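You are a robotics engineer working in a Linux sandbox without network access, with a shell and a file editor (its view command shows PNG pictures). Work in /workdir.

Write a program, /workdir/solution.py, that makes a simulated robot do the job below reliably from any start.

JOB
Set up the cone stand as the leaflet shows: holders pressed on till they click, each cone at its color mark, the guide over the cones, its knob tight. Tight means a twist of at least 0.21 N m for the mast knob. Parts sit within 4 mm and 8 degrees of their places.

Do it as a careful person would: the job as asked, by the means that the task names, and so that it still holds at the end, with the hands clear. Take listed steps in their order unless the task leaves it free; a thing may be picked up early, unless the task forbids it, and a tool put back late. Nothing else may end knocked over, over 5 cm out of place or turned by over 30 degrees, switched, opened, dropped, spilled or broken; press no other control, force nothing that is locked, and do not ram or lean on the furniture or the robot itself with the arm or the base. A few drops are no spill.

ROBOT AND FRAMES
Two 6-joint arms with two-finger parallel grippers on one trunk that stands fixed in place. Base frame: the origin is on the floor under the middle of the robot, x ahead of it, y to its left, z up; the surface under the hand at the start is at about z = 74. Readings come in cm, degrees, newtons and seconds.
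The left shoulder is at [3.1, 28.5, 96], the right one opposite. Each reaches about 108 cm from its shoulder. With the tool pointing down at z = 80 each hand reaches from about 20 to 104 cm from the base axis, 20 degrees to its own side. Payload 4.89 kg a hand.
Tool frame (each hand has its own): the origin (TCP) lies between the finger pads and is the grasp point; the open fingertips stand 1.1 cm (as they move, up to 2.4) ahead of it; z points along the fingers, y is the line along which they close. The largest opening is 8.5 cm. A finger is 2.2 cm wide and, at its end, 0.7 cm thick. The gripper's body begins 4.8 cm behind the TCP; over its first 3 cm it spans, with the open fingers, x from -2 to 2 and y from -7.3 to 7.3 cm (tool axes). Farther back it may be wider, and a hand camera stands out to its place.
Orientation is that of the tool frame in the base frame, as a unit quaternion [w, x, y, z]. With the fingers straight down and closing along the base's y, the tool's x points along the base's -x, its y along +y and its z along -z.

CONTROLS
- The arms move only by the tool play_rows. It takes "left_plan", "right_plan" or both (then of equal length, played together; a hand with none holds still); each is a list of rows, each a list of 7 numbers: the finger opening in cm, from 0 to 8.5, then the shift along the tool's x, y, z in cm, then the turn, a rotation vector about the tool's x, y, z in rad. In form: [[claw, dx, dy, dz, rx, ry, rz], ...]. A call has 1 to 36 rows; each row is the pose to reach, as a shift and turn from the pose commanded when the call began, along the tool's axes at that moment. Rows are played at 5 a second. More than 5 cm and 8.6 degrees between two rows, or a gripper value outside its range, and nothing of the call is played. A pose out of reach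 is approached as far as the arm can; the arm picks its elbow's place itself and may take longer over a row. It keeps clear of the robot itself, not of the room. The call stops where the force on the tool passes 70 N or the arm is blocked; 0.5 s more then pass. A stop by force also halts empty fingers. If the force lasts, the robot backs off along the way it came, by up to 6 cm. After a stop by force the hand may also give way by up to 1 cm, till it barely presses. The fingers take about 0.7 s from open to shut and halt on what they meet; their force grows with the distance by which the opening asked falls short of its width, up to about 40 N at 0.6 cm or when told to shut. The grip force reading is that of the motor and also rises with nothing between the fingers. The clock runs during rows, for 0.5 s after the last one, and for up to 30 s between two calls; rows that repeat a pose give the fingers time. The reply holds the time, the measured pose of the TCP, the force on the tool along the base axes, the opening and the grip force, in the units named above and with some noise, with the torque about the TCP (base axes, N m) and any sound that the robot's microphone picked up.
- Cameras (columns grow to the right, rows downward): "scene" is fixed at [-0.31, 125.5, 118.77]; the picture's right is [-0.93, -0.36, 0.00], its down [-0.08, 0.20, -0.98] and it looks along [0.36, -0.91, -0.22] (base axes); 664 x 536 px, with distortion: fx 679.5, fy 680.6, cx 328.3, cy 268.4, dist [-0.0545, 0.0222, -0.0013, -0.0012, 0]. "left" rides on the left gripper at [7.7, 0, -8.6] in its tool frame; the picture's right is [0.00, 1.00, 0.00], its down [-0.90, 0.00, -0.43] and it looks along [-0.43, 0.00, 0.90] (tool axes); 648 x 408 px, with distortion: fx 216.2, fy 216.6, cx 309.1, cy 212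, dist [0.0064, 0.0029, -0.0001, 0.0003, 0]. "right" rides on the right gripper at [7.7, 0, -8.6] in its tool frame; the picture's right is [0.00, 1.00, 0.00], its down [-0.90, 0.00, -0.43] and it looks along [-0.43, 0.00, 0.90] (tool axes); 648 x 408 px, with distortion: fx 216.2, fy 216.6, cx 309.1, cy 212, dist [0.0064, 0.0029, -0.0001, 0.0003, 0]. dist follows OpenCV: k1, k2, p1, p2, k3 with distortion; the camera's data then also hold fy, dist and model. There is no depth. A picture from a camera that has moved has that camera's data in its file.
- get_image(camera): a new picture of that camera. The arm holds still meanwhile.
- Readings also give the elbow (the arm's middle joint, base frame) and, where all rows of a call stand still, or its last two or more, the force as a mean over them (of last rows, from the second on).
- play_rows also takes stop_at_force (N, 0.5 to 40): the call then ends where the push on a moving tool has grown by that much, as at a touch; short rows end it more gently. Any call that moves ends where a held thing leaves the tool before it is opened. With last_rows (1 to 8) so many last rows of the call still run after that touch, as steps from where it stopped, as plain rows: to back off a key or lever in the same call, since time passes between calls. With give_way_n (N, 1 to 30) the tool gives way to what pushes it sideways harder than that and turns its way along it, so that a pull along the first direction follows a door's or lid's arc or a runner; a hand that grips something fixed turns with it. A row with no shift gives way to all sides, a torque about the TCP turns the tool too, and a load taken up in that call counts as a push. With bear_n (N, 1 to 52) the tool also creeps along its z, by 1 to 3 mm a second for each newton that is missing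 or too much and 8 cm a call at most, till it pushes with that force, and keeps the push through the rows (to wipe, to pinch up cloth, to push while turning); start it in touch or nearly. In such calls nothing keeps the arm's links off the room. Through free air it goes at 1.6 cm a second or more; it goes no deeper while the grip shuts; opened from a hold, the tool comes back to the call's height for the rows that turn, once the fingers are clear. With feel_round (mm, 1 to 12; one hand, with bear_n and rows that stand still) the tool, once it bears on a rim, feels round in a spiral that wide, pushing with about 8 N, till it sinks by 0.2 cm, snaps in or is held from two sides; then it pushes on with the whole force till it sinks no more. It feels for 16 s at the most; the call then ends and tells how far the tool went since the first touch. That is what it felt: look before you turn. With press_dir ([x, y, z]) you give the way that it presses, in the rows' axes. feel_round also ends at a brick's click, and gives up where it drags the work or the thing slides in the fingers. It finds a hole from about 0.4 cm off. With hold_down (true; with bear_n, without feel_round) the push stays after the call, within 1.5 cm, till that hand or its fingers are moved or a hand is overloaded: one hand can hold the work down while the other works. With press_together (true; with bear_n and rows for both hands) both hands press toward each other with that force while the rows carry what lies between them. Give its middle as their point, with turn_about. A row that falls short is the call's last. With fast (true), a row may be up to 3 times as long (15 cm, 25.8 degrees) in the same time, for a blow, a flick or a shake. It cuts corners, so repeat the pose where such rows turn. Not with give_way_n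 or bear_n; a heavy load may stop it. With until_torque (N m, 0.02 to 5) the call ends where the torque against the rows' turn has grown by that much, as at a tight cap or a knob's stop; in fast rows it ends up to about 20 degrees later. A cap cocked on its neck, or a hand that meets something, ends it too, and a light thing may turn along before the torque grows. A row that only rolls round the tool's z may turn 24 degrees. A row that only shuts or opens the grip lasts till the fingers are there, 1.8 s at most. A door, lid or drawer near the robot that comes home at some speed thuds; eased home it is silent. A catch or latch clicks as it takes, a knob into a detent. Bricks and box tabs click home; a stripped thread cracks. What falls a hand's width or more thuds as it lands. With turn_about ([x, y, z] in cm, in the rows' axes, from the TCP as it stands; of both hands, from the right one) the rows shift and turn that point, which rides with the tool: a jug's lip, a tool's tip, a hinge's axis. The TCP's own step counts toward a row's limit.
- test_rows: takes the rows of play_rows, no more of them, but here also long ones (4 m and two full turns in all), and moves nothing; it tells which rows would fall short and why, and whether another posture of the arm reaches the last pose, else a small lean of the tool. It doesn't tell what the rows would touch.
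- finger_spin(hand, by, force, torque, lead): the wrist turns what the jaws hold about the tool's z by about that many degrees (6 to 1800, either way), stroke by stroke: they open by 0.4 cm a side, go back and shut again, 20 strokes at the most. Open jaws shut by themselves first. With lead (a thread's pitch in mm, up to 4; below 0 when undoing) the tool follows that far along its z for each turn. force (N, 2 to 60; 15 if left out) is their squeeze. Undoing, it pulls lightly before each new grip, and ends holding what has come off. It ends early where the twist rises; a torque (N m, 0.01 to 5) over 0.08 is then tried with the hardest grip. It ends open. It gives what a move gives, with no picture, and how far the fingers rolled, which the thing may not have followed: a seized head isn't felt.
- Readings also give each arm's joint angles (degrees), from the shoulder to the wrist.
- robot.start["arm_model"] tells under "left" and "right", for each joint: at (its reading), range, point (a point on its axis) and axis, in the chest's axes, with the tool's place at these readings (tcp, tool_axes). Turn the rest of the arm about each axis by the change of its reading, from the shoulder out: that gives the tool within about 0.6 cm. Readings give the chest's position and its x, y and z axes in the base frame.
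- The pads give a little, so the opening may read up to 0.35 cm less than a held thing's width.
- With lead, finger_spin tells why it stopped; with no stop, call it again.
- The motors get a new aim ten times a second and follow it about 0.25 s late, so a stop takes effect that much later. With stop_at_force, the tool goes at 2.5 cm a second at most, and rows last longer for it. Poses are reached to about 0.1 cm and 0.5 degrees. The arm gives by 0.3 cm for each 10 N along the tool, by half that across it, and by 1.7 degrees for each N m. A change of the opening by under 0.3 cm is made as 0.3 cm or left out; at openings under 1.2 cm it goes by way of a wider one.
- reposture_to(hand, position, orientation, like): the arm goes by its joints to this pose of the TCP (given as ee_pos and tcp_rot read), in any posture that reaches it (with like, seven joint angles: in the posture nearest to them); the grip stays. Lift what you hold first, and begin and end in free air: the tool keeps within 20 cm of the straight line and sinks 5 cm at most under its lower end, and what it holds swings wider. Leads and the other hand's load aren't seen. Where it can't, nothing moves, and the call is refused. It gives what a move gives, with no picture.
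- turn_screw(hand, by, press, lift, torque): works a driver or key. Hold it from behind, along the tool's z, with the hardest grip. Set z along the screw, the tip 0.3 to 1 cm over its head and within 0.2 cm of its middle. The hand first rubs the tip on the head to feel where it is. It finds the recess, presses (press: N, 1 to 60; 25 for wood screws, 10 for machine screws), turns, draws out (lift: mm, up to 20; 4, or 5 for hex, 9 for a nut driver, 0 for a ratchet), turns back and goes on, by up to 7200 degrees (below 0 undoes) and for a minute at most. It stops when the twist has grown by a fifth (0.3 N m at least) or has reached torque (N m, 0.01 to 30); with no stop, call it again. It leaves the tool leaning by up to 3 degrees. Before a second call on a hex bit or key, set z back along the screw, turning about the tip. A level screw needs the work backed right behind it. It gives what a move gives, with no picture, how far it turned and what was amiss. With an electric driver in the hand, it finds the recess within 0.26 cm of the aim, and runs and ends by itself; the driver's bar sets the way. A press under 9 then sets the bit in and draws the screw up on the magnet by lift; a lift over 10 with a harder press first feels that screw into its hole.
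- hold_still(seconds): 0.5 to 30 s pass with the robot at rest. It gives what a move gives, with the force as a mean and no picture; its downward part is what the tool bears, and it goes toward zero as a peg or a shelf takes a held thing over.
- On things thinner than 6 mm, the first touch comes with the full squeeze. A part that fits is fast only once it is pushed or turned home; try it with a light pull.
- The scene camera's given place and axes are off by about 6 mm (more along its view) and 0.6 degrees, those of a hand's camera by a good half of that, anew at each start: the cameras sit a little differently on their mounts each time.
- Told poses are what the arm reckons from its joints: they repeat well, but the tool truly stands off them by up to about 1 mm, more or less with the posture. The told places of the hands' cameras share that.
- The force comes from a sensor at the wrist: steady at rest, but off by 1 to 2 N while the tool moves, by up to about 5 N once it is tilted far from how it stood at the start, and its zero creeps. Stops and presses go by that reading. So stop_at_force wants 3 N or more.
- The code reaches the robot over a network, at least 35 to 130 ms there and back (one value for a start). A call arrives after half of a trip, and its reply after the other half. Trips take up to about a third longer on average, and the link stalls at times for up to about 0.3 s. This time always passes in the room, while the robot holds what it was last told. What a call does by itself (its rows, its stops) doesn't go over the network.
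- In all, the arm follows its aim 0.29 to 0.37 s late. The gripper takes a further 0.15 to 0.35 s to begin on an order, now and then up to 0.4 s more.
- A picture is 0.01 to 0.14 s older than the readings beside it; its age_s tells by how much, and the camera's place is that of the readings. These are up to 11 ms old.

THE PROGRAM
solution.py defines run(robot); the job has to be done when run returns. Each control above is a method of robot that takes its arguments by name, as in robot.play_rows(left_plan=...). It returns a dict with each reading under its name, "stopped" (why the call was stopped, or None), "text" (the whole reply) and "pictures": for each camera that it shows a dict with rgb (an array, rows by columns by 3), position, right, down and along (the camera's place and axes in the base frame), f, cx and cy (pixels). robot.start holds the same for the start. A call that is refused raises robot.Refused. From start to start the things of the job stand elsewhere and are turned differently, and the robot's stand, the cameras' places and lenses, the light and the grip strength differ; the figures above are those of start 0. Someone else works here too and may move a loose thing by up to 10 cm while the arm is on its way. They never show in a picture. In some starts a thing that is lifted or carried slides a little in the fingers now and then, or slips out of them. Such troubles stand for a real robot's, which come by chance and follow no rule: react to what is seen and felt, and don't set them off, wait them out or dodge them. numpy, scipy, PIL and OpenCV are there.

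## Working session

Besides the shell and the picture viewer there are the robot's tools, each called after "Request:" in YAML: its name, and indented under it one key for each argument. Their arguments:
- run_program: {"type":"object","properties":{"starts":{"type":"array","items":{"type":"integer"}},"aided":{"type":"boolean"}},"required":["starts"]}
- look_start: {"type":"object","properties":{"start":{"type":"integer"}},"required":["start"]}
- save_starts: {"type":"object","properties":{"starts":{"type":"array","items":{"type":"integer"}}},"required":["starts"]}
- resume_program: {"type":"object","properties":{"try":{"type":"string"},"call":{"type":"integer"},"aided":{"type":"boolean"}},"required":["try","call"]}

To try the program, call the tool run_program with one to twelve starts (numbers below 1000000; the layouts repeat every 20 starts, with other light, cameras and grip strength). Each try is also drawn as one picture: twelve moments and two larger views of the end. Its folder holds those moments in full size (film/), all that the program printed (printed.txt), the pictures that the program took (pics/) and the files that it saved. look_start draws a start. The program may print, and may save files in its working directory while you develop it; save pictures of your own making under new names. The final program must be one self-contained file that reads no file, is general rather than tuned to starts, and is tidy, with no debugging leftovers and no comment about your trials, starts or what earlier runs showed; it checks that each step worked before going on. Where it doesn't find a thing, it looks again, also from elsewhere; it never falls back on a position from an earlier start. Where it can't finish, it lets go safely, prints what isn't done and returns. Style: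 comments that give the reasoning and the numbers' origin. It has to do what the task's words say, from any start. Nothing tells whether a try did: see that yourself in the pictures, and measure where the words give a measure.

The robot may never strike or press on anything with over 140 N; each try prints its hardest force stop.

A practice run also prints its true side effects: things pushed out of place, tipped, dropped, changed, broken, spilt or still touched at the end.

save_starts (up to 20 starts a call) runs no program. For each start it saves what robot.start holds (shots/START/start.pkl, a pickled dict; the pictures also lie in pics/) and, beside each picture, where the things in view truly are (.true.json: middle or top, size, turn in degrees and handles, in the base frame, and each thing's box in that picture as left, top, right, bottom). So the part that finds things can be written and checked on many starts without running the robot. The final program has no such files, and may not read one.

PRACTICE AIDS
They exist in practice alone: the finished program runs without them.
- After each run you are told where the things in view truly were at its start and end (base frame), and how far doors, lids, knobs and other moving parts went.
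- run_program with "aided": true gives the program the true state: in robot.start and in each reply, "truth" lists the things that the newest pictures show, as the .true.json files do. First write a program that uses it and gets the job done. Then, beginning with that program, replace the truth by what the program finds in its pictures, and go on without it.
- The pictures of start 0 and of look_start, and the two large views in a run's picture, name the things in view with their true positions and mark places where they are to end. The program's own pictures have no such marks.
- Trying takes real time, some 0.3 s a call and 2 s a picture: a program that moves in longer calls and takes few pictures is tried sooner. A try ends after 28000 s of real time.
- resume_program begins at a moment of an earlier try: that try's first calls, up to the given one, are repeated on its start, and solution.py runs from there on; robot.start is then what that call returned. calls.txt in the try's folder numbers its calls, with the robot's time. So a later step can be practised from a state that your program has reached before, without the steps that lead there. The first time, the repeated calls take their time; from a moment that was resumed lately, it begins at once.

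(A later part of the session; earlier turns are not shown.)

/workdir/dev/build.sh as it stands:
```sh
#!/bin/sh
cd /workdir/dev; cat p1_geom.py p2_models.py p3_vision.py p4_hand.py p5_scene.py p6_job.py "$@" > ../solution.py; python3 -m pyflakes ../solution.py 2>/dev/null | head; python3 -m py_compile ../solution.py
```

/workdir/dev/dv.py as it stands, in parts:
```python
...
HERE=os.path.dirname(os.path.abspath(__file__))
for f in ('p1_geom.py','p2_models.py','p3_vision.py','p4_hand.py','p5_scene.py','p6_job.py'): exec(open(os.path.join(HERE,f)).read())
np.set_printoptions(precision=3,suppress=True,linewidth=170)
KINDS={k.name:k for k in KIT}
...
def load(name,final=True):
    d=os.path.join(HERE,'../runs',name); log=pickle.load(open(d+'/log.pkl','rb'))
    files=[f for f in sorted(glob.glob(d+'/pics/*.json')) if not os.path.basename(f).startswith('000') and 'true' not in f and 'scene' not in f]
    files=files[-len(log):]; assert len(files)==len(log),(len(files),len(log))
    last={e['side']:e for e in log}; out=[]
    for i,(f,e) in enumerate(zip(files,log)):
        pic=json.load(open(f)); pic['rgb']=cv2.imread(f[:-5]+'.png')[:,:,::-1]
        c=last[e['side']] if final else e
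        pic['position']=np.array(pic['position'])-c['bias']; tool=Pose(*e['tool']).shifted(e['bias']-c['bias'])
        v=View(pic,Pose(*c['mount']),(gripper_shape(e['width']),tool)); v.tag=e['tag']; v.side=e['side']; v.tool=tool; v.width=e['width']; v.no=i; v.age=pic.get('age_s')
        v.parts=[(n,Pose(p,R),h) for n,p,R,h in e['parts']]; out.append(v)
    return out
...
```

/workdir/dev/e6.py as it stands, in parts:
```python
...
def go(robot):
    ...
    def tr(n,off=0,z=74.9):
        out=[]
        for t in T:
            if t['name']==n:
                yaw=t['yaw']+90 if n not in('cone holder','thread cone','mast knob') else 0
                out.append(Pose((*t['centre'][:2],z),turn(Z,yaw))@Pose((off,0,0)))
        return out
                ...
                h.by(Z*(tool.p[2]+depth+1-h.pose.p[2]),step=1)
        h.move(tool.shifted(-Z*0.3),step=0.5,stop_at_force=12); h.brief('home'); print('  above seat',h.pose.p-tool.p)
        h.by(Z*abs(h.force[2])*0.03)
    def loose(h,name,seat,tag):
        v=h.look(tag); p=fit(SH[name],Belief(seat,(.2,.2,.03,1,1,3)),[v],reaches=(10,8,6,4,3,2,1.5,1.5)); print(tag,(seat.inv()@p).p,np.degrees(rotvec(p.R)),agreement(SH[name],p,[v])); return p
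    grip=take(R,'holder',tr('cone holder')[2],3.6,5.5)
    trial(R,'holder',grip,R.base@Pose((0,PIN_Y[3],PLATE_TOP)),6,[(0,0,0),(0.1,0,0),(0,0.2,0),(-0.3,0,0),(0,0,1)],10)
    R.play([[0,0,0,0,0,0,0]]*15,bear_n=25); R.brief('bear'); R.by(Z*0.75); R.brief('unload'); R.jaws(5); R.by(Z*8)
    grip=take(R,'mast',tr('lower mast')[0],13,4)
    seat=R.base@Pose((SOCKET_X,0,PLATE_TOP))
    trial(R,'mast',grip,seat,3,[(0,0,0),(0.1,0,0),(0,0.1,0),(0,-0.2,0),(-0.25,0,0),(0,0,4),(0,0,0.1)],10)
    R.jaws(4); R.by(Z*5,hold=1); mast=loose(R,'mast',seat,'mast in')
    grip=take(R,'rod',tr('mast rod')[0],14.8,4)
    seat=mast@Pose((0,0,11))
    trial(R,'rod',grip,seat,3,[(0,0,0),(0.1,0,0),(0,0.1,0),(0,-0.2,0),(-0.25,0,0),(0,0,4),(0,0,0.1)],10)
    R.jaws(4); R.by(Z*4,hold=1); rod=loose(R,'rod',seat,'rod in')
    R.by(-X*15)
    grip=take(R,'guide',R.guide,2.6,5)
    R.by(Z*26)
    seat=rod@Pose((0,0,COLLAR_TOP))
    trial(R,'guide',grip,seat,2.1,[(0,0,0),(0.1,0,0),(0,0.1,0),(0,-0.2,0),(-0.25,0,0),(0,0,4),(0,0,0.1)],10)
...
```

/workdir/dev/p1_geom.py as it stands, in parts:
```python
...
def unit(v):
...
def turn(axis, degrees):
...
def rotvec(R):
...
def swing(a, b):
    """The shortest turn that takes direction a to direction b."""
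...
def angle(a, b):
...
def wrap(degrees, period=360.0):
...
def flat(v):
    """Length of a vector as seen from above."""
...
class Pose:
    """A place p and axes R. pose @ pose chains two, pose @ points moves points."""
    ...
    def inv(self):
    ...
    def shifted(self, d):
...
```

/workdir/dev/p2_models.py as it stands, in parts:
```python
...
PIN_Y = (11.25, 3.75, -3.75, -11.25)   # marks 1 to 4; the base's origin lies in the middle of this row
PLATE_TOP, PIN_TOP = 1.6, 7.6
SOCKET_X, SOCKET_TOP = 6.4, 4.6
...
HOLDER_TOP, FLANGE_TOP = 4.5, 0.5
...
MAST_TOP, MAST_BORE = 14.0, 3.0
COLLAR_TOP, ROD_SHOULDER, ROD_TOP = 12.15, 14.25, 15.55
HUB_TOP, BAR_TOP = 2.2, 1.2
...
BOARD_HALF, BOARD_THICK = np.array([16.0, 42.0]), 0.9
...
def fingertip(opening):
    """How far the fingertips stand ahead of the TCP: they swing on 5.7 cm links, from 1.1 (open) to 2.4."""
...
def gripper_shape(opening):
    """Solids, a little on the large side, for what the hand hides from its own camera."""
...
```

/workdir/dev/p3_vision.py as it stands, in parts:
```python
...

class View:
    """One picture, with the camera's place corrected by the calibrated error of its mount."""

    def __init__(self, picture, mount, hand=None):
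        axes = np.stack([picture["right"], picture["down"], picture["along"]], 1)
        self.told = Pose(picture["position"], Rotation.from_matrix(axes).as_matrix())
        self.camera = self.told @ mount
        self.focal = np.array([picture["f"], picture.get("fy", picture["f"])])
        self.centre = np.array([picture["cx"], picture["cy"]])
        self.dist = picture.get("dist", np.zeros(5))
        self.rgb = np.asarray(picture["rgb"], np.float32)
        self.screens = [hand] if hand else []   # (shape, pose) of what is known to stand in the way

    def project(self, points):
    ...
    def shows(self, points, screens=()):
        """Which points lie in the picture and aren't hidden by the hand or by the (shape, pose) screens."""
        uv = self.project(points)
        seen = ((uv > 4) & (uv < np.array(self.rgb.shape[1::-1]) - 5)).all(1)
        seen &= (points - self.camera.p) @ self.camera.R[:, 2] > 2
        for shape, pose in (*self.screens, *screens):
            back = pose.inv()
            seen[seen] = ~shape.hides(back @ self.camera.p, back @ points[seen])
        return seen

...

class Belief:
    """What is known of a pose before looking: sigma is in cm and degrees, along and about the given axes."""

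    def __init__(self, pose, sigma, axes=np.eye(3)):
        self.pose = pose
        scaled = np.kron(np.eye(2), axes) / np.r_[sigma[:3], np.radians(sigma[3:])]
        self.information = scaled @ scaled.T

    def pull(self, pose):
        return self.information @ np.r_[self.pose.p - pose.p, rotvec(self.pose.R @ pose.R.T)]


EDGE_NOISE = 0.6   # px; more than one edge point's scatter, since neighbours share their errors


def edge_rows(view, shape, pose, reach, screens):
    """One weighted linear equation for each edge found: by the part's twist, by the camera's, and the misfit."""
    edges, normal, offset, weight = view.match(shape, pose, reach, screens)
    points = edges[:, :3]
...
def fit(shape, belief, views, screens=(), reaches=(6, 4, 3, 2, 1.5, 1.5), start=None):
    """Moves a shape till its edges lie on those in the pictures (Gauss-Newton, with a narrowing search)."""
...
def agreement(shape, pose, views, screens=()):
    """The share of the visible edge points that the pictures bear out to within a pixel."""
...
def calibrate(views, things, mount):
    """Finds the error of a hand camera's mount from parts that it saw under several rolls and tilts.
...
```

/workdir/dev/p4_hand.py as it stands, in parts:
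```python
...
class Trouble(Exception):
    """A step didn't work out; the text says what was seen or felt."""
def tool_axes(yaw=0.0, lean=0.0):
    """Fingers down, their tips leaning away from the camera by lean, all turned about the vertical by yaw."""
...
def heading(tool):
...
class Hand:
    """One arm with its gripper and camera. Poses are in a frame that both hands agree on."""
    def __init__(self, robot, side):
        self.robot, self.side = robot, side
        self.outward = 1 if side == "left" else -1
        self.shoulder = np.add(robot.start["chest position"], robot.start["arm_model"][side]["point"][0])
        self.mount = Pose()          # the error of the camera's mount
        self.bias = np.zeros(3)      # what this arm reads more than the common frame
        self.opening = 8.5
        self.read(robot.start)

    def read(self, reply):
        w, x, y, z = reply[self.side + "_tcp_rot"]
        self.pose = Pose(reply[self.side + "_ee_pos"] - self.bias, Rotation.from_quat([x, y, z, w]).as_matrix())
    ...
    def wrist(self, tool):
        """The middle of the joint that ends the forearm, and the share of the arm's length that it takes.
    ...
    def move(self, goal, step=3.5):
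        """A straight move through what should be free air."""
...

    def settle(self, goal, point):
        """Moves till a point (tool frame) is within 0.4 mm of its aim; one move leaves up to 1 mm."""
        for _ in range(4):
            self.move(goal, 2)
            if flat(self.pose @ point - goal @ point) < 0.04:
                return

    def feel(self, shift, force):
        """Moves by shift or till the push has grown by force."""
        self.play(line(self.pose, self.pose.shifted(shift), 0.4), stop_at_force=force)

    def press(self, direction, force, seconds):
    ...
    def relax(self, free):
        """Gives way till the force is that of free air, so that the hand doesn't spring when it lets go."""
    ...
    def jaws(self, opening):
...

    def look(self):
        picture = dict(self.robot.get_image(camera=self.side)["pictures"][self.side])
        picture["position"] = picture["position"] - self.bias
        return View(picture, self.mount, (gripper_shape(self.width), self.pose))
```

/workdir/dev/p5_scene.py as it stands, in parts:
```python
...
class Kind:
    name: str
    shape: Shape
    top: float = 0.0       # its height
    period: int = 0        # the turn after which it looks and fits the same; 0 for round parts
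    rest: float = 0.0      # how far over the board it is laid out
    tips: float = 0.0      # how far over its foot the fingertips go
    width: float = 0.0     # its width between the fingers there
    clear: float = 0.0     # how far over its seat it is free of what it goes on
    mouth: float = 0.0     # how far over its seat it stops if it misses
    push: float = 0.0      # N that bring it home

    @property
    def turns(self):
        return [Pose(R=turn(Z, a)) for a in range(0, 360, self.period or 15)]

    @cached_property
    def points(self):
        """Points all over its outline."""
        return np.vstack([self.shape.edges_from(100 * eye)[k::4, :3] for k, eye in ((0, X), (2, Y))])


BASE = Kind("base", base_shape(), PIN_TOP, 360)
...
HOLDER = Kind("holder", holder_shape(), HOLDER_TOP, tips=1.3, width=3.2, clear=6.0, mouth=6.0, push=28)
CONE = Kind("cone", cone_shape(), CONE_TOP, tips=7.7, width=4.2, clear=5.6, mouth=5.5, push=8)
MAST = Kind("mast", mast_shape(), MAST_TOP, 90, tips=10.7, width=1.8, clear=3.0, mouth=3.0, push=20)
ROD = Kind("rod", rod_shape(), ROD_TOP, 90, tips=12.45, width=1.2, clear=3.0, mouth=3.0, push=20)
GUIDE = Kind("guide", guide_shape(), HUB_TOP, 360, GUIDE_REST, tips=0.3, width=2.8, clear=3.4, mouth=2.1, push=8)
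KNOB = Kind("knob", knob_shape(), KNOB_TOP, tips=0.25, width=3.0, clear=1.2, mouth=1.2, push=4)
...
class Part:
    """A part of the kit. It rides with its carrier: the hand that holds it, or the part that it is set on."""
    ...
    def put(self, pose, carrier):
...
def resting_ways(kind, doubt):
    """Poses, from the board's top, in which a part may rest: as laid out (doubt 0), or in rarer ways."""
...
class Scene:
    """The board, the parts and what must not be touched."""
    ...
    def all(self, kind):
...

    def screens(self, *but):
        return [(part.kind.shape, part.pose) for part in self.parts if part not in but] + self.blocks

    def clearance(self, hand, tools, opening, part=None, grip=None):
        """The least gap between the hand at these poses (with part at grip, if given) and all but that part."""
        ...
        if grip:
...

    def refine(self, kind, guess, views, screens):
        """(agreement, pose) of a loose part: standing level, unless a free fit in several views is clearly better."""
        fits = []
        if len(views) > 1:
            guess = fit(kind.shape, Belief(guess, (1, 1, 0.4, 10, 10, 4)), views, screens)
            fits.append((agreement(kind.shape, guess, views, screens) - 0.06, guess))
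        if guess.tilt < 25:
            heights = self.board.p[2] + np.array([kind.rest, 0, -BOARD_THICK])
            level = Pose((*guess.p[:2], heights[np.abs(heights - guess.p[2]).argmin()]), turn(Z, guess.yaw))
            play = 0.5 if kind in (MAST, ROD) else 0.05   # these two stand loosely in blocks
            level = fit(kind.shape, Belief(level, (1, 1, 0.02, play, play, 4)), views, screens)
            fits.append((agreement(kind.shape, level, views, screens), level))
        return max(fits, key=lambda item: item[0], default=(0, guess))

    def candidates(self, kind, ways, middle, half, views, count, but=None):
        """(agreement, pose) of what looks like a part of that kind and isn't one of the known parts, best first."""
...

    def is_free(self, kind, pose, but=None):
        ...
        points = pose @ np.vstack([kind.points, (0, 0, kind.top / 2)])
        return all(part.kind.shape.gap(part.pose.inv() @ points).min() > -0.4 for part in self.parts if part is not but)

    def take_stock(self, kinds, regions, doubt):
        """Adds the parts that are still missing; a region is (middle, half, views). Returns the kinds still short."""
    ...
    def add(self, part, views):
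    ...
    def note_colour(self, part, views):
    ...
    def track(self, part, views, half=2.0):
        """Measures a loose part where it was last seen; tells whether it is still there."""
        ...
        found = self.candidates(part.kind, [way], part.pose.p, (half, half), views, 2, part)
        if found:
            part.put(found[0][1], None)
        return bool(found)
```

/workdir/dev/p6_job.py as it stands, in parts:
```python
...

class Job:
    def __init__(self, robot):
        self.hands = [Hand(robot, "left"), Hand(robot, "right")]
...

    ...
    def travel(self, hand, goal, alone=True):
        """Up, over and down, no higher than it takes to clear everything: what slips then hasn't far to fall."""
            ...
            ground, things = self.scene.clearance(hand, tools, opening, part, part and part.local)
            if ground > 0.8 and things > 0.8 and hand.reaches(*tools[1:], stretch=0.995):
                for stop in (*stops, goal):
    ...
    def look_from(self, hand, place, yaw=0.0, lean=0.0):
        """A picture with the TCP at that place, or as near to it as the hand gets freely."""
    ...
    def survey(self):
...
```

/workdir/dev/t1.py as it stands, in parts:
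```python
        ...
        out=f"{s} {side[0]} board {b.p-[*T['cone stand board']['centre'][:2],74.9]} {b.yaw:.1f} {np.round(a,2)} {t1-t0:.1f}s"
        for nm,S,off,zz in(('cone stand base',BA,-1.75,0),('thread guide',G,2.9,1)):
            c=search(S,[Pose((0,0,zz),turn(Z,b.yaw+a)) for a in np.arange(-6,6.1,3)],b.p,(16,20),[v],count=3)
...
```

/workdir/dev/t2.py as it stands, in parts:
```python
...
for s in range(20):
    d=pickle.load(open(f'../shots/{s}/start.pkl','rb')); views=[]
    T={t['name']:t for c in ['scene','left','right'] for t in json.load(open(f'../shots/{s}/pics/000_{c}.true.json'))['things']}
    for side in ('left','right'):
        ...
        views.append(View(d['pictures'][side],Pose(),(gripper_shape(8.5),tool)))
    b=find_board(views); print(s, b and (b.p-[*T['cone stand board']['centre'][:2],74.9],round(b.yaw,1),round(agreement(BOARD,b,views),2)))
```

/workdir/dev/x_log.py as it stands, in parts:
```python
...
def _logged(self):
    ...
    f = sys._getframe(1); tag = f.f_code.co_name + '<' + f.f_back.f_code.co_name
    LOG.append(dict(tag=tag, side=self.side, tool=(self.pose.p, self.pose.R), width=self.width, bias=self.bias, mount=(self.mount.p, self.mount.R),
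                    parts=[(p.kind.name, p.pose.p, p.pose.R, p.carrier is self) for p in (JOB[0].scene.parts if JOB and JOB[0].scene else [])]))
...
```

```bash
cd /workdir/dev; cat > t4.py <<'EOF'
exec(open('dv.py').read())
TR={'010_start1':(62.9-1.75,1.8),'010_start6':(78.1-1.75,-4.0),'011_start18':(78.1-1.75,11),'011_start7':(78.5-1.75,11.3),'011_start16':(77.1-1.748,3.4-.09)}
for name,tr in TR.items():
    V=load(name,False)
    for side in('left','right'):
        W=[v for v in V if v.side==side and v.parts and v.no<17 and 'look_over' not in v.tag and np.allclose((v.told.inv()@v.camera).p,0)][-5:]
        A=np.vstack([np.hstack([v.tool.R,np.eye(3)]) for v in W]); b=np.concatenate([v.told.p-v.tool.p for v in W]); x=np.linalg.lstsq(A,b,rcond=None)[0]
        things=[(KINDS[n].shape,Belief(p,(1,1,.3,.05,.05,2))) for n,p,_ in W[0].parts]
        m,ps=calibrate(W,things,Pose()); e1=ps[0].p-[*tr,74.9]
        for v in W: v.told.p=v.tool@np.array([7.66,0,-8.59])
        m2,ps=calibrate(W,things,Pose()); e2=ps[0].p-[*tr,74.9]
        print(name,side,len(W),'nom',x[:3],'delta',x[3:],'res',np.abs(A@x-b).max().round(3),'| err',e1,'->',e2,m.p-m2.p)
EOF
python3 t4.py
```

```text
010_start1 left 5 nom [ 7.695 -0.001 -8.646] delta [ 0.082  0.03  -0.052] res 0.029 | err [-0.025  0.042 -0.017] -> [-0.105 -0.007  0.048] [-0.032  0.02   0.066]
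010_start1 right 5 nom [ 7.67   0.003 -8.608] delta [0.049 0.095 0.06 ] res 0.018 | err [ 0.028  0.125 -0.031] -> [-0.024  0.044 -0.079] [ 0.001 -0.026  0.035]
010_start6 left 5 nom [ 7.686 -0.004 -8.607] delta [ 0.008  0.077 -0.014] res 0.028 | err [-0.044  0.144  0.102] -> [-0.051  0.09   0.106] [0.032 0.031 0.021]
010_start6 right 5 nom [ 7.689 -0.001 -8.612] delta [-0.044  0.085  0.046] res 0.034 | err [-0.157  0.084  0.028] -> [-0.115  0.02   0.005] [ 0.018 -0.004  0.05 ]
011_start18 left 5 nom [ 7.683 -0.007 -8.621] delta [-0.016 -0.055 -0.021] res 0.038 | err [-0.136 -0.067 -0.022] -> [-0.118 -0.018  0.003] [-0.008  0.025  0.036]
011_start18 right 5 nom [ 7.685  0.002 -8.598] delta [ 0.052 -0.073  0.048] res 0.053 | err [ 0.03  -0.076  0.091] -> [-0.021  0.045  0.075] [0.034 0.048 0.04 ]
011_start7 left 5 nom [ 7.681 -0.006 -8.632] delta [ 0.026 -0.072 -0.04 ] res 0.012 | err [ 0.045 -0.134 -0.089] -> [ 0.022 -0.065 -0.06 ] [0.003 0.028 0.036]
011_start7 right 5 nom [ 7.672 -0.004 -8.616] delta [ 0.091 -0.051  0.044] res 0.023 | err [ 0.064 -0.066  0.188] -> [-0.027 -0.02   0.157] [ 0.001 -0.002  0.041]
011_start16 left 5 nom [ 7.688  0.004 -8.625] delta [ 0.056 -0.003 -0.029] res 0.036 | err [ 0.097  0.016 -0.048] -> [ 0.05   0.033 -0.016] [0.029 0.021 0.048]
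011_start16 right 5 nom [ 7.688 -0.017 -8.592] delta [0.077 0.058 0.058] res 0.047 | err [0.087 0.095 0.072] -> [-0.002  0.016 -0.019] [-0.006  0.01  -0.001]
```

```bash
cd /workdir/dev; python3 - <<'EOF'
s=open('p3_vision.py').read()
old=s[s.index("    def __init__(self, picture, mount, hand=None):"):s.index("        self.focal =")]
s=s.replace(old,'''    def __init__(self, picture, told, mount, hand):
        self.told, self.camera = told, told @ mount
''')
s=s.replace('''        self.screens = [hand] if hand else []   # (shape, pose) of what is known to stand in the way
''','''        self.hand = hand   # (shape, pose) of the gripper, which is always in the picture
''')
s=s.replace("(*self.screens, *screens)","(self.hand, *screens)")
s=s.replace('''class View:
''','''def camera_pose(picture):
    axes = np.stack([picture["right"], picture["down"], picture["along"]], 1)
    return Pose(picture["position"], Rotation.from_matrix(axes).as_matrix())


class View:
''')
open('p3_vision.py','w').write(s)

s=open('p4_hand.py').read()
s=s.replace('''        self.read(robot.start)

''','''        self.read(robot.start)
        self.eye = self.pose.inv() @ camera_pose(robot.start["pictures"][side])   # the camera in the tool frame

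''')
old=s[s.index("    def look(self):"):]
s=s.replace(old,'''    def look(self):
        """The camera's axes are told more finely than the tool's, the tool's place more truly than the camera's."""
        picture = self.robot.get_image(camera=self.side)["pictures"][self.side]
        self.pose = Pose(self.pose.p, camera_pose(picture).R @ self.eye.R.T)
        return View(picture, self.pose @ self.eye, self.mount, (gripper_shape(self.width), self.pose))


''')
old=s[s.index("    def settle("):s.index("    def feel(")]
s=s.replace(old,"")
open('p4_hand.py','w').write(s)

s=open('p5_scene.py').read()
old=s[s.index("    def screens(self"):s.index("    def clearance(")]
s=s.replace(old,'''    def screens(self, but=None):
        """(shape, pose) of all that may hide or hinder something, but for one part and what rides on it."""
        return [(part.kind.shape, part.pose) for part in self.parts if not part.rides_on(but)] + self.blocks

''')
s=s.replace('''    @property
    def middle(self):''','''    def rides_on(self, other):
        return self is other or isinstance(self.carrier, Part) and self.carrier.rides_on(other)

    @property
    def middle(self):''')
s=s.replace("for part in self.parts if part is not but)\n\n    def take_stock","for part in self.parts if not part.rides_on(but))\n\n    def take_stock")
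old=s[s.index("    def refine("):s.index("    def candidates(")]
s=s.replace(old,'''    def refine(self, kind, guess, views, screens):
        """(agreement, pose) of a loose part. One view tells only its place on the board; several tell a tilt too."""
        play = 0.5 if kind in (MAST, ROD) else 0.05   # these two stand loosely in blocks
        fits = []
        if len(views) > 1:
            guess = fit(kind.shape, Belief(guess, (1, 1, 0.4, 10, 10, 4)), views, screens)
            fits.append((agreement(kind.shape, guess, views, screens) - 0.06, guess))   # level, unless clearly not
            heights = self.board.p[2] + np.array([kind.rest, 0, -BOARD_THICK])
            guess = Pose((*guess.p[:2], heights[np.abs(heights - guess.p[2]).argmin()]), turn(Z, guess.yaw))
        pose = fit(kind.shape, Belief(guess, (1, 1, 0.02, play, play, 4)), views, screens)
        return max(fits + [(agreement(kind.shape, pose, views, screens), pose)], key=lambda item: item[0])

''')
s=s.replace('''        if found:
            part.put(found[0][1], None)
''','''        if found:
            print("   track", part.kind.name, round(found[0][0], 2), found[0][1].p, round(found[0][1].yaw, 1), round(found[0][1].tilt, 1), views[-1].no)  # DEV
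            part.put(found[0][1], None)
''')
open('p5_scene.py','w').write(s)

s=open('p6_job.py').read()
s+='''
    # ------------------------------------------------------------ picking up

    def nearest_hand(self, point):
        return min(self.hands, key=lambda hand: flat(point - hand.shoulder))

    def locate(self, hand, part):
        """Finds a loose part afresh, since it may have been moved: where it was, else further and further round."""
        scene, kind = self.scene, part.kind
        above = np.append(part.middle[:2], scene.board.p[2] + max(kind.top + 11, 20))
        views = [self.look_from(hand, above + 7 * hand.outward * Y)]
        if scene.track(part, views):
            return views
        print(f"The {kind.name} isn't where it was; looking for it.")
        for height, half in ((26, 14), (32, 30)):
            above[2] = scene.board.p[2] + height
            views = [self.look_from(hand, above + shift) for shift in ((-2, 9, 0), (5, 0, 5), (-2, -9, 0))]
            for doubt in (0, 1):
                ways = [Pose(R=scene.board.R) @ way for way in resting_ways(kind, doubt)]
                found = scene.candidates(kind, ways, part.middle, (half, half), views, 4, part)
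                if found:
                    print("   found", [(round(s, 2), p.p, round(p.tilt)) for s, p in found])  # DEV
                    part.put(found[0][1], None)
                    scene.note_colour(part, views)
                    return views
        raise Trouble(f"the {kind.name} wasn't found")

    def best_turn(self, hand, part, pose, tool_in_part, opening, rise, sweep=0):
        """(cost, turn): which of a part's like turns suits the hand best for holding it at that pose."""
        options = [(np.inf, None)]
        for like in part.kind.turns:
            tool = pose @ like @ tool_in_part
            tools = [tool, tool.shifted(Z * rise / 2), tool.shifted(Z * rise), tool.shifted(-4 * tool.up)]
            tools += [pose @ Pose(R=turn(Z, a)) @ like @ tool_in_part for a in (-sweep, sweep) if sweep]
            if tool.up[2] < -0.3 and hand.reaches(*tools):
                ground, things = self.scene.clearance(hand, tools, opening, part)
                if ground > 0.05 and things > 0.1:
                    stretch = max(hand.wrist(tool)[1] for tool in tools)
                    cost = abs(heading(tool)) / 200 + max(1.5 - things, 0) * (not part.kind.snug) + max(stretch - 0.8, 0) * 3
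                    options.append((cost, like))
        return min(options, key=lambda item: item[0])

    def plan(self, part, seat):
        """(hand, the tool in the part's frame): a grip that is free and in reach both here and at the seat."""
        kind, best = part.kind, (np.inf, None, None)
        for lean in (0, 10, -10, 20, -20, 30, -30, 40, -40, 50, -50):
            if best[0] < abs(lean) / 25:
                break
            # The pads meet the part's axis 1.1 behind their tips, whose lowest corner stays at kind.tips.
            axes, a = tool_axes(0, lean), np.radians(lean)
            pads = Z * (kind.tips + 1.1 * (np.cos(a) + abs(np.sin(a))))
            tool = Pose(pads - (fingertip(kind.width) - 1.1) * axes[:, 2], axes)
            for hand in self.hands:
                here, like = self.best_turn(hand, part, part.pose, tool, kind.width + 2.3, 4)
                there, _ = self.best_turn(hand, part, seat, tool, kind.width + 1.3, kind.clear + 2, 45 * (kind is KNOB))
                if abs(lean) / 25 + here + there < best[0]:
                    best = (abs(lean) / 25 + here + there, hand, like @ tool)
        if best[1] is None:
            raise Trouble(f"no free grip on the {kind.name}")
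        print("   plan", kind.name, best[1].side, round(best[0], 2), "heading", round(heading(part.pose @ best[2])), "lean", round(angle(best[2].up, -Z)))  # DEV
        return best[1:]

    def pick(self, part, seat):
        """Grips a loose part; returns the hand."""
        scene, kind = self.scene, part.kind
        views = self.locate(self.nearest_hand(part.middle), part)
        hand, tool = self.plan(part, seat)
        planned = part.pose @ tool
        hand.opening = kind.width + 2.3
        self.travel(hand, planned.shifted(-(kind.top - kind.tips + 1.5) * planned.up))
        for final in (False, True):
            views = [hand.look()] + ([] if final else views)
            if not scene.track(part, views):
                raise Trouble(f"the {kind.name} was gone when the hand got there")
            grasp = part.pose @ tool
            if flat(grasp.p - planned.p) > 1.2 or angle(grasp.up, planned.up) > 8:
                raise Trouble(f"the {kind.name} stands otherwise than it seemed from afar")
            if not final:
                hand.move(grasp.shifted(grasp.up * ((hand.pose.p - grasp.p) @ grasp.up)))
                hand.feel(grasp.p - hand.pose.p, 8)
                if np.linalg.norm(grasp.p - hand.pose.p) > 0.4:
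                    raise Trouble(f"the fingers met something on their way round the {kind.name}")
        if np.linalg.norm(grasp.p - hand.pose.p) > 0.12:
            hand.move(grasp)
        hand.jaws(0)
        if abs(hand.width - kind.width) > 0.45:
            raise Trouble(f"the fingers shut to {hand.width} cm, which isn't the {kind.name}'s width")
        part.home = part.pose
        view = hand.look()
        part.put(part.pose, hand)
        part.local.p[1] -= (part.local @ (0, 0, kind.tips + 1.1))[1]   # the fingers centre it
        part.seen = self.fit_in_hand(hand, part, view)[1]
        return hand

    def fit_in_hand(self, hand, part, view):
        """(agreement, pose in the tool frame) of a held part: it can slide along the pads and swing between them."""
        pivot = Pose((0, 0, part.kind.tips + 1.1))
        belief = Belief(part.pose, (0.5, 0.1, 0.5, 1, 5, 1), hand.pose.R, pivot.p)
        pose = fit(part.kind.shape, belief, [view], reaches=(10, 8, 6, 4, 3, 2, 1.5, 1.5))
        return agreement(part.kind.shape, pose, [view]), hand.pose.inv() @ pose

    def check_grip(self, hand, part, view):
        """Compares the held part with how it looked when it was gripped."""
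        if abs(hand.width - part.kind.width) > 0.6:
            raise Trouble(f"the {part.kind.name} has left the fingers")
        score, seen = self.fit_in_hand(hand, part, view)
        pad = (0, 0, part.kind.tips + 1.1)
        print("   grip", round(score, 2), "pad", seen @ pad - part.seen @ pad, "foot", seen.p - part.seen.p, "rot", np.degrees(rotvec(seen.R @ part.seen.R.T)), "| ref-table", part.seen @ pad - part.local @ pad, view.no)  # DEV

    # ------------------------------------------------------------ putting together

    def seat_pose(self, part, target, seat):
        """Where the part is to go: in line with the mouth of its target, which may lean in its play."""
        mouth = target.pose @ (seat + Z * part.kind.mouth)
        socket = self.scene.all(BASE)[0].pose @ (SOCKET_X, 0, PLATE_TOP)
        up = unit(mouth - socket) if part.kind is KNOB else Z
        return Pose(mouth - up * part.kind.mouth, swing(Z, up) @ turn(Z, target.pose.yaw))

    def measure(self, part, views):
        """Measures a part of the stand anew, after all that it rests on; returns the agreement."""
        scene, shape = self.scene, part.kind.shape
        screens = [(other.kind.shape, other.pose) for other in scene.parts if other is not part] + scene.blocks
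        if part.carrier:
            score = self.measure(part.carrier, views)
            if part.kind is HOLDER:
                return score
            belief, reaches = Belief(part.pose, (0.1, 0.1, 0.03, 1.5, 1.5, 3)), (12, 9, 6, 4, 3, 2, 1.5, 1.5)
        else:
            belief, reaches = Belief(part.pose, (0.5, 0.5, 0.02, 0.05, 0.05, 2)), (6, 4, 3, 2, 1.5, 1.5)
        old = part.pose  # DEV
        part.put(fit(shape, belief, views, screens, reaches), part.carrier)
        score = agreement(shape, part.pose, views, screens)
        print("   measure", part.kind.name, round(score, 2), "moved", part.pose.p - old.p, "top", part.pose @ (0, 0, part.kind.top), "yaw", round(part.pose.yaw, 1), "tilt", round(part.pose.tilt, 1), views[-1].no)  # DEV
        return score

    def join(self, hand, part, target, seat):
        """Brings the held part into the mouth of its target; returns the force that the wrist read in free air."""
        kind = part.kind
        _, like = self.best_turn(hand, part, self.seat_pose(part, target, seat), part.local.inv(), kind.width + 1.3,
                                 kind.clear + 2, 45 * (kind is KNOB))
        if like is None:
            raise Trouble(f"the {kind.name}'s place is out of reach")

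        def over(height, side=(0, 0, 0)):
            pose = self.seat_pose(part, target, seat)
            return (pose @ like @ part.local.inv()).shifted(pose.up * height + side)

        for tries, offset in enumerate(PECKS):
            if tries % 4 == 0:
                # What is held hides the wobbly top of the mast, so that is seen from both sides first.
                views = []
                for side in (-4, 4, 0) if target.kind in (MAST, ROD, GUIDE) else (0,):
                    self.travel(hand, over(kind.clear + 1.5, side * over(0).R[:, 1]))
                    views.append(hand.look())
                self.check_grip(hand, part, views[-1])
                if self.measure(target, views) < 0.3:
                    raise Trouble(f"the {target.kind.name} isn't where it was")
            hand.move(over(kind.clear + 0.3, offset), 2)
            free = hand.force
            hand.feel(over(kind.mouth - 1, offset).p - hand.pose.p, 15 if kind is HOLDER else 5)
            sunk = over(kind.mouth).p[2] - hand.pose.p[2]
            print("   peck", tries, "sunk", round(sunk, 2), "off", (hand.pose.p - over(kind.mouth - sunk).p)[:2], hand.force, hand.stopped and "stop")  # DEV
            if sunk > 0.3:
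                return free
            hand.move(hand.pose.shifted(Z * (kind.clear + 0.3 - kind.mouth + sunk)), 1)
        raise Trouble(f"the {kind.name} doesn't go in")

    def press_home(self, hand, part, seat):
        """Pushes the part down to its seat (a pose); a holder has to click as well."""
        kind = part.kind
        left = part.pose.p[2] - seat.p[2]
        hand.feel(-Z * (left - 0.3), kind.push)
        clicked = "snap" in hand.text or "click" in hand.text
        for force in (kind.push, 1.2 * kind.push + 2, 1.4 * kind.push + 4):
            hand.press(-Z, force, 2 + max(part.pose.p[2] - seat.p[2], 0))
            clicked = clicked or "snap" in hand.text or "click" in hand.text
            print("   press", force, "left", part.pose.p - seat.p, hand.force, clicked)  # DEV
            if part.pose.p[2] - seat.p[2] < 0.25 and (clicked or kind is not HOLDER):
                return
        raise Trouble(f"the {kind.name} doesn't go home")

    def let_go(self, hand, part):
        hand.jaws(part.kind.width + 1.3)
        hand.move(hand.pose.shifted(-(part.kind.top - part.kind.tips + 2) * hand.pose.up), 2)

    def mount(self, part, target, seat):
        """Takes a loose part to its seat, a point in the target's frame."""
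        print("MOUNT", part.kind.name, part.pose.p)  # DEV
        seat = np.array(seat, float)
        hand = self.pick(part, self.seat_pose(part, target, seat))
        free = self.join(hand, part, target, seat)
        if part.kind is KNOB:
            self.tighten(hand, part)
        else:
            self.press_home(hand, part, self.seat_pose(part, target, seat))
        hand.relax(free)
        yaw = wrap(part.pose.yaw - target.pose.yaw, part.kind.period or 1e-6)
        part.put(target.pose @ Pose(seat, turn(Z, yaw)), target)
        self.let_go(hand, part)
        self.measure(part, [hand.look()])

    def tighten(self, hand, knob):
        raise Trouble("knob")

    def cone_for(self, mark):
        """The loose cone for a mark, by the pairing of all that are left whose colours agree best."""
        cones = [cone for cone in self.scene.all(CONE) if not cone.carrier]

        def misfit(order):
            d = np.array([cone.colour - colour for cone, colour in zip(order, self.marks[mark:])])
            light = d.mean(1)   # orange and brown differ mostly in lightness, which the lamps shift for all alike
            return np.sum((d - light[:, None]) ** 2) + 0.3 * np.sum((light - light.mean()) ** 2)
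        return min(itertools.permutations(cones), key=misfit)[0]

    def assemble(self):
        self.survey()
        scene = self.scene
        base, guide, mast, rod, knob = (scene.all(kind)[0] for kind in (BASE, GUIDE, MAST, ROD, KNOB))
        holders = []
        for y in PIN_Y:
            holders.append(min((part for part in scene.all(HOLDER) if not part.carrier), key=lambda part: flat(part.middle - base.middle)))
            self.mount(holders[-1], base, (0, y, PLATE_TOP))
        for mark, holder in enumerate(holders):
            self.mount(self.cone_for(mark), holder, (0, 0, FLANGE_TOP))
        self.mount(mast, base, (SOCKET_X, 0, PLATE_TOP))
        self.mount(rod, mast, (0, 0, MAST_TOP - MAST_BORE))
        self.mount(guide, rod, (0, 0, COLLAR_TOP))
        self.mount(knob, guide, (0, 0, HUB_TOP))


def run(robot):
    try:
        Job(robot).assemble()
    except Trouble as trouble:
        print("TROUBLE", trouble)
'''
s=s.replace('''class Job:
''','''# Offsets to try in turn when a part misses its mouth: the fits forgive about 1 mm.
PECKS = [np.zeros(3)] + [turn(Z, a) @ X * r for r, n in ((0.13, 6), (0.26, 12)) for a in np.arange(n) * 360 / n]


class Job:
''').replace(" * (not part.kind.snug)","")
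open('p6_job.py','w').write(s)

s=open('p3_vision.py').read()
old=s[s.index("class Belief:"):s.index("EDGE_NOISE")]
s=s.replace(old,'''class Belief:
    """What is known of a pose before looking.

    sigma is in cm and degrees, along and about the given axes; the shifts are those of pivot, a point of the part.
    """

    def __init__(self, pose, sigma, axes=np.eye(3), pivot=(0, 0, 0)):
        self.pose = pose
        at_pivot = np.eye(6)
        at_pivot[:3, 3:] = np.cross(np.eye(3), pose.R @ pivot).T
        scaled = at_pivot.T @ np.kron(np.eye(2), axes) / np.r_[sigma[:3], np.radians(sigma[3:])]
        self.information = scaled @ scaled.T

    def pull(self, pose):
        return self.information @ np.r_[self.pose.p - pose.p, rotvec(self.pose.R @ pose.R.T)]


''')
open('p3_vision.py','w').write(s)

s=open('x_log.py').read()
s=s.replace("bias=self.bias,","bias=self.bias, eye=(self.eye.p, self.eye.R),")
open('x_log.py','w').write(s)
s=open('dv.py').read()
old=s[s.index("        pic['position']=np.array"):s.index("; v.tag=e['tag']")]
s=s.replace(old,'''        tool=Pose(*e['tool']).shifted(e['bias']-c['bias']); told=tool@Pose(*e['eye']) if 'eye' in e else camera_pose(pic).shifted(-c['bias'])
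        v=View(pic,told,Pose(*c['mount']),(gripper_shape(e['width']),tool))''')
s=s.replace("KINDS=","View.no=-1\nKINDS=")
open('dv.py','w').write(s)
EOF
./build.sh x_log.py
cat > t5.py <<'EOF'
# offline planning over all layouts
exec(open('dv.py').read())
class FakeRobot:
    def __init__(s,d): s.start=d
def truth(s):
    th={}
    for c in ['scene','left','right']:
        for t in json.load(open(f'../shots/{s}/pics/000_{c}.true.json'))['things']: th[(t['name'],tuple(t['centre']))]=t
    return list(th.values())
def fake_move(self,goal,step=3.5): self.pose=goal; self.width=self.opening if self.opening else self.width; PATH.append(goal)
Hand.move=fake_move
NM={'cone stand base':BASE,'thread guide':GUIDE,'thread cone':CONE,'lower mast':MAST,'mast rod':ROD,'cone holder':HOLDER,'mast knob':KNOB}
import io,contextlib
for s in map(int,sys.argv[1:]) if sys.argv[1:] else range(20):
    d=pickle.load(open(f'../shots/{s}/start.pkl','rb')); T=truth(s); job=Job(FakeRobot(d)); PATH=[]
    b=[t for t in T if t['name']=='cone stand board'][0]; sc=job.scene=Scene(Pose((*b['centre'][:2],74.9)))
    for t in T:
        k=NM.get(t['name'])
        if k:
            yaw=t['yaw']+90 if k.period else 0
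            sc.add(Part(k,Pose((*t['centre'][:2],74.9+k.rest),turn(Z,yaw))@Pose(({BASE:-1.75,GUIDE:2.9}.get(k,0),0,0))),[]) if k is not CONE else sc.parts.append(Part(k,Pose((*t['centre'][:2],74.9))))
    base=sc.all(BASE)[0]; out=[]; t0=time.time()
    def mount(part,target,seat):
        seat=np.array(seat,float); kind=part.kind; sp=job.seat_pose(part,target,seat)
        try:
            with contextlib.redirect_stdout(io.StringIO()): hand,tool=job.plan(part,sp)
            planned=part.pose@tool; hand.opening=kind.width+2.3
            job.travel(hand,planned.shifted(-(kind.top-kind.tips+1.5)*planned.up)); hand.move(planned); hand.opening=0; hand.width=kind.width; part.put(part.pose,hand)
            _,like=job.best_turn(hand,part,sp,part.local.inv(),kind.width+1.3,kind.clear+2,45*(kind is KNOB))
            goal=sp@like@part.local.inv(); n=len(PATH)
            for side in (-4,4,0) if target.kind in (MAST,ROD,GUIDE) else (0,):
                job.travel(hand,goal.shifted(Z*(kind.clear+1.5)+side*goal.R[:,1]))
            top=max(p.p[2] for p in PATH[n:])-planned.p[2]
            out.append(f"{kind.name[0]}:{hand.side[0].upper()}{round(angle(tool.up,-Z)*np.sign(tool.R[2,0]+1e-9)*-1)}/{heading(planned):.0f}>{heading(goal):.0f}^{top:.0f}")
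            hand.move(goal); part.put(sp,target); hand.opening=hand.width=kind.width+1.3
            hand.move(hand.pose.shifted(-(kind.top-kind.tips+2)*hand.pose.up))
        except Trouble as t:
            out.append(f'{kind.name}:FAIL {t}'); part.put(sp,target)
    H=[]
    for y,h in zip(PIN_Y,sorted(sc.all(HOLDER),key=lambda p:flat(p.middle-base.middle))): mount(h,base,(0,y,PLATE_TOP)); H.append(h)
    for c,h in zip(sc.all(CONE),H): mount(c,h,(0,0,FLANGE_TOP))
    m,r,g,k=[(sc.all(k)+[None])[0] for k in (MAST,ROD,GUIDE,KNOB)]
    mount(m,base,(SOCKET_X,0,PLATE_TOP)); mount(r,m,(0,0,11)); mount(g,r,(0,0,COLLAR_TOP))
    if k: mount(k,g,(0,0,HUB_TOP))
    print(s,sc.board.p[:2],' '.join(out),f'{time.time()-t0:.0f}s')
EOF
python3 t5.py
```

```text
0 [56.   6.6] h:L0/0>0^9 h:R0/0>30^9 h:R0/0>30^9 h:R0/0>30^9 c:L0/0>0^12 c:L0/0>45^9 c:L0/0>45^10 c:L0/0>45^12 m:R0/0>0^6 r:R0/0>0^17 g:L0/0>0^29 k:L0/0>0^30 6s
1 [56.3  1.9] h:R0/0>0^9 h:R0/0>30^9 h:R0/0>30^9 h:R0/0>30^9 c:L0/0>0^9 c:L0/0>45^9 c:L0/0>45^10 c:L0/0>45^12 m:R0/0>0^6 r:R0/0>0^17 g:L0/0>0^29 k:L0/0>0^30 5s
2 [66.4 12.9] h:L0/30>1^9 h:L0/0>-29^9 h:R0/0>-29^9 h:R0/0>-29^9 c:L0/15>1^12 c:L0/0>-44^9 c:L0/0>-44^9 c:L0/0>-44^12 m:L0/1>1^6 r:L20/1>1^17 g:L0/1>1^29 k:L0/0>1^30 5s
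3 [61.3 -2.5] h:R0/0>0^9 h:R0/0>30^9 h:R0/0>30^9 h:R0/0>30^9 c:L0/0>0^9 c:L0/0>45^9 c:L0/0>45^11 c:L0/0>45^12 m:R0/0>0^6 r:R0/0>0^17 g:R0/0>0^29 k:R0/0>0^30 5s
4 [51.2 10.2] h:L0/45>-0^9 h:L0/30>-30^9 h:R0/0>30^9 h:L0/0>30^9 c:L0/0>0^12 c:L0/0>45^9 c:L0/0>45^9 c:L0/0>45^12 m:L0/0>0^6 r:R0/0>0^17 g:L0/0>0^29 k:L0/0>0^30 6s
5 [56.2 12.8] h:L0/0>-1^9 h:L0/0>29^9 h:R0/-15>29^9 h:R0/0>29^9 c:L0/0>-1^12 c:L0/0>44^9 c:L0/0>44^9 c:L0/0>44^12 m:L0/-1>-1^6 r:L0/-1>-1^17 g:L0/-1>-1^29 k:L0/0>-1^30 5s
6 [71.5 -4. ] h:R0/-30>-0^9 h:R0/0>30^9 h:R0/0>30^9 h:R0/0>30^9 c:L0/0>0^9 c:L0/0>45^9 c:L0/15>-45^10 c:L10/0>-60^12 m:R0/0>0^6 r:R10/0>0^17 g:R10/0>0^29 k:R10/0>15^30 6s
7 [72.  11.3] h:L20/0>0^9 h:L0/0>30^9 h:R0/0>30^9 h:R0/0>30^9 c:L0/0>0^12 c:L0/0>45^9 c:L0/0>45^11 c:L0/0>45^13 m:L20/0>0^6 r:R30/0>0^17 g:L10/0>0^29 k:L10/0>0^30 7s
8 [56.8  3.7] h:R10/15>-1^9 h:L0/0>29^9 h:R0/30>29^9 h:R0/0>29^9 c:L0/0>-1^12 c:L0/0>44^9 c:L0/0>44^10 c:L0/0>44^12 m:R0/-1>-1^6 r:R0/-1>-1^17 g:L0/-1>-1^29 k:L0/0>-1^30 5s
9 [65.9 -1.5] h:R0/0>-1^9 h:R0/0>29^9 h:R0/0>29^9 h:R0/0>29^9 c:L0/0>-1^9 c:L0/0>44^9 c:L0/15>44^9 c:L0/0>44^14 m:R0/-1>-1^6 r:R0/-1>-1^17 g:R0/-1>-1^29 k:R0/0>-1^30 5s
10 [71.1 -0.1] h:R0/30>-0^9 h:R0/0>30^9 h:R0/0>30^9 h:R0/0>30^9 c:L0/0>0^12 c:L0/0>45^9 c:L0/0>45^9 c:L10/0>-60^12 m:R0/0>0^6 r:R20/0>0^17 g:R20/0>0^29 k:R10/0>30^30 6s
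11 [66.4  5.3] h:L0/0>0^9 h:L0/0>30^9 h:R0/0>30^9 h:R0/0>30^9 c:L0/0>0^10 c:L0/0>45^9 c:L0/0>45^10 c:L0/0>45^12 m:R0/0>0^6 r:R10/0>0^17 g:L0/0>0^29 k:L0/0>0^30 5s
12 [56.5 11. ] h:L0/-30>-0^9 h:L0/0>30^9 h:R0/0>30^9 h:R0/0>30^9 c:L0/0>0^11 c:L0/0>45^9 c:L0/0>45^9 c:L0/0>45^14 m:L0/0>0^6 r:R0/0>0^17 g:L0/0>0^29 k:L0/0>0^30 5s
13 [66.2  9.6] h:L0/0>0^9 h:L0/0>30^9 h:R0/0>-30^9 h:R0/0>30^9 c:L0/0>0^10 c:L0/0>45^9 c:L0/0>45^9 c:L0/0>45^12 m:R10/0>0^6 r:R20/0>0^17 g:L0/0>0^29 k:L0/0>0^30 5s
14 [56.3 -6.5] h:R0/0>0^9 h:R0/0>30^9 h:R0/15>-30^9 h:R0/0>30^9 c:L0/0>0^12 c:L0/0>45^9 c:L0/0>45^9 c:L0/0>45^12 m:R0/0>0^6 r:R0/0>0^17 g:R0/0>0^29 k:R0/0>0^30 5s
15 [71.5  6. ] h:R10/0>0^9 h:R0/0>30^9 h:R0/0>30^9 h:R0/0>30^9 c:L0/0>0^12 c:L0/0>45^9 c:L0/0>45^9 c:L0/0>45^13 m:R10/0>0^6 r:R20/0>0^17 g:L10/0>0^29 k:L10/15>0^30 6s
16 [71.5  6. ] h:L0/-60>3^9 h:L0/0>-27^9 h:R0/0>-27^9 h:R0/0>-27^9 c:L0/0>3^9 c:L0/0>-42^9 c:L0/0>-42^12 c:L0/0>-42^14 m:R10/0>3^6 r:R20/0>3^17 g:L10/0>3^29 k:L10/0>3^30 5s
17 [61.8 11. ] h:L0/0>0^9 h:L0/0>30^9 h:R0/0>30^9 h:R0/0>30^9 c:L0/0>0^9 c:L0/0>45^9 c:L0/0>45^12 c:L0/0>45^12 m:R0/0>0^6 r:R10/0>0^17 g:L0/0>0^29 k:L0/0>0^30 6s
18 [71.5 11. ] h:L0/30>-0^9 h:L0/0>30^9 h:R0/0>30^9 h:R0/0>30^9 c:L0/0>0^9 c:L0/0>45^9 c:L0/0>45^9 c:L0/0>45^12 m:R20/0>0^6 r:R30/0>0^17 g:L10/0>0^29 k:L10/0>0^30 6s
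19 [71.1 -0.4] h:R0/0>0^9 h:R0/0>30^9 h:R10/15>15^9 h:R0/0>30^9 c:L0/0>0^12 c:L0/0>45^9 c:L0/15>-45^9 c:L10/0>-60^12 m:R0/0>0^6 r:R10/0>0^17 g:R20/0>0^29 k:R10/15>30^30 6s
```

```bash
cd /workdir/dev; python3 - <<'EOF'
s=open('p6_job.py').read()
s=s.replace("max(1.5 - things, 0)","max(0.8 - things, 0)")
s=s.replace("if ground > 0.8 and things > 0.8 and","if ground > 0.8 and things > 1.0 and")
s=s.replace('''                if abs(lean) / 25 + here + there < best[0]:
                    best = (abs(lean) / 25 + here + there, hand, like @ tool)
''','''                cost = abs(lean) / 25 + here + there + 0.25 * (hand is not self.nearest_hand(part.middle))
                if cost < best[0]:
                    best = (cost, hand, like @ tool)
''')
open('p6_job.py','w').write(s)
EOF
python3 t5.py 0 2 6 7 19; ./build.sh x_log.py
```

```text
0 [56.   6.6] h:R0/0>0^9 h:R0/0>0^9 h:R0/0>0^9 h:R0/0>0^9 c:L0/0>0^12 c:L0/0>30^9 c:L0/0>30^12 c:L0/0>30^12 m:R0/0>0^6 r:R0/0>0^17 g:L0/0>0^29 k:R0/0>0^30 5s
2 [66.4 12.9] h:L0/0>1^9 h:L0/0>1^9 h:R0/0>1^9 h:R0/0>1^9 c:L0/0>1^12 c:L0/0>-29^9 c:L0/0>-29^10 c:L0/0>-29^14 m:R10/1>1^6 rod:FAIL no free way for the right hand g:L0/1>1^29 k:L0/0>1^30 5s
6 [71.5 -4. ] h:R0/0>0^9 h:R0/0>0^9 h:R0/0>0^9 h:R0/0>0^9 c:L0/0>0^9 c:L0/0>30^9 c:L0/0>30^12 c:L10/0>-30^14 m:R0/0>0^6 r:R10/0>0^17 g:R10/0>0^29 k:R10/0>15^30 4s
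7 [72.  11.3] h:L10/-15>-0^9 h:L0/0>0^9 h:R0/0>0^9 h:R0/0>0^9 c:L0/0>0^12 c:L0/0>30^9 c:L0/0>30^12 c:L0/0>30^14 m:R20/0>0^6 r:R30/0>0^17 g:L10/0>0^29 k:L10/0>0^30 5s
19 [71.1 -0.4] h:R0/0>0^9 h:R0/0>0^9 h:R0/15>0^9 h:R0/0>0^9 c:L0/0>0^12 c:L0/0>30^9 c:L0/0>30^10 c:L10/0>15^12 m:R0/0>0^6 r:R10/0>0^17 g:R20/0>0^29 k:R10/0>30^30 5s
```

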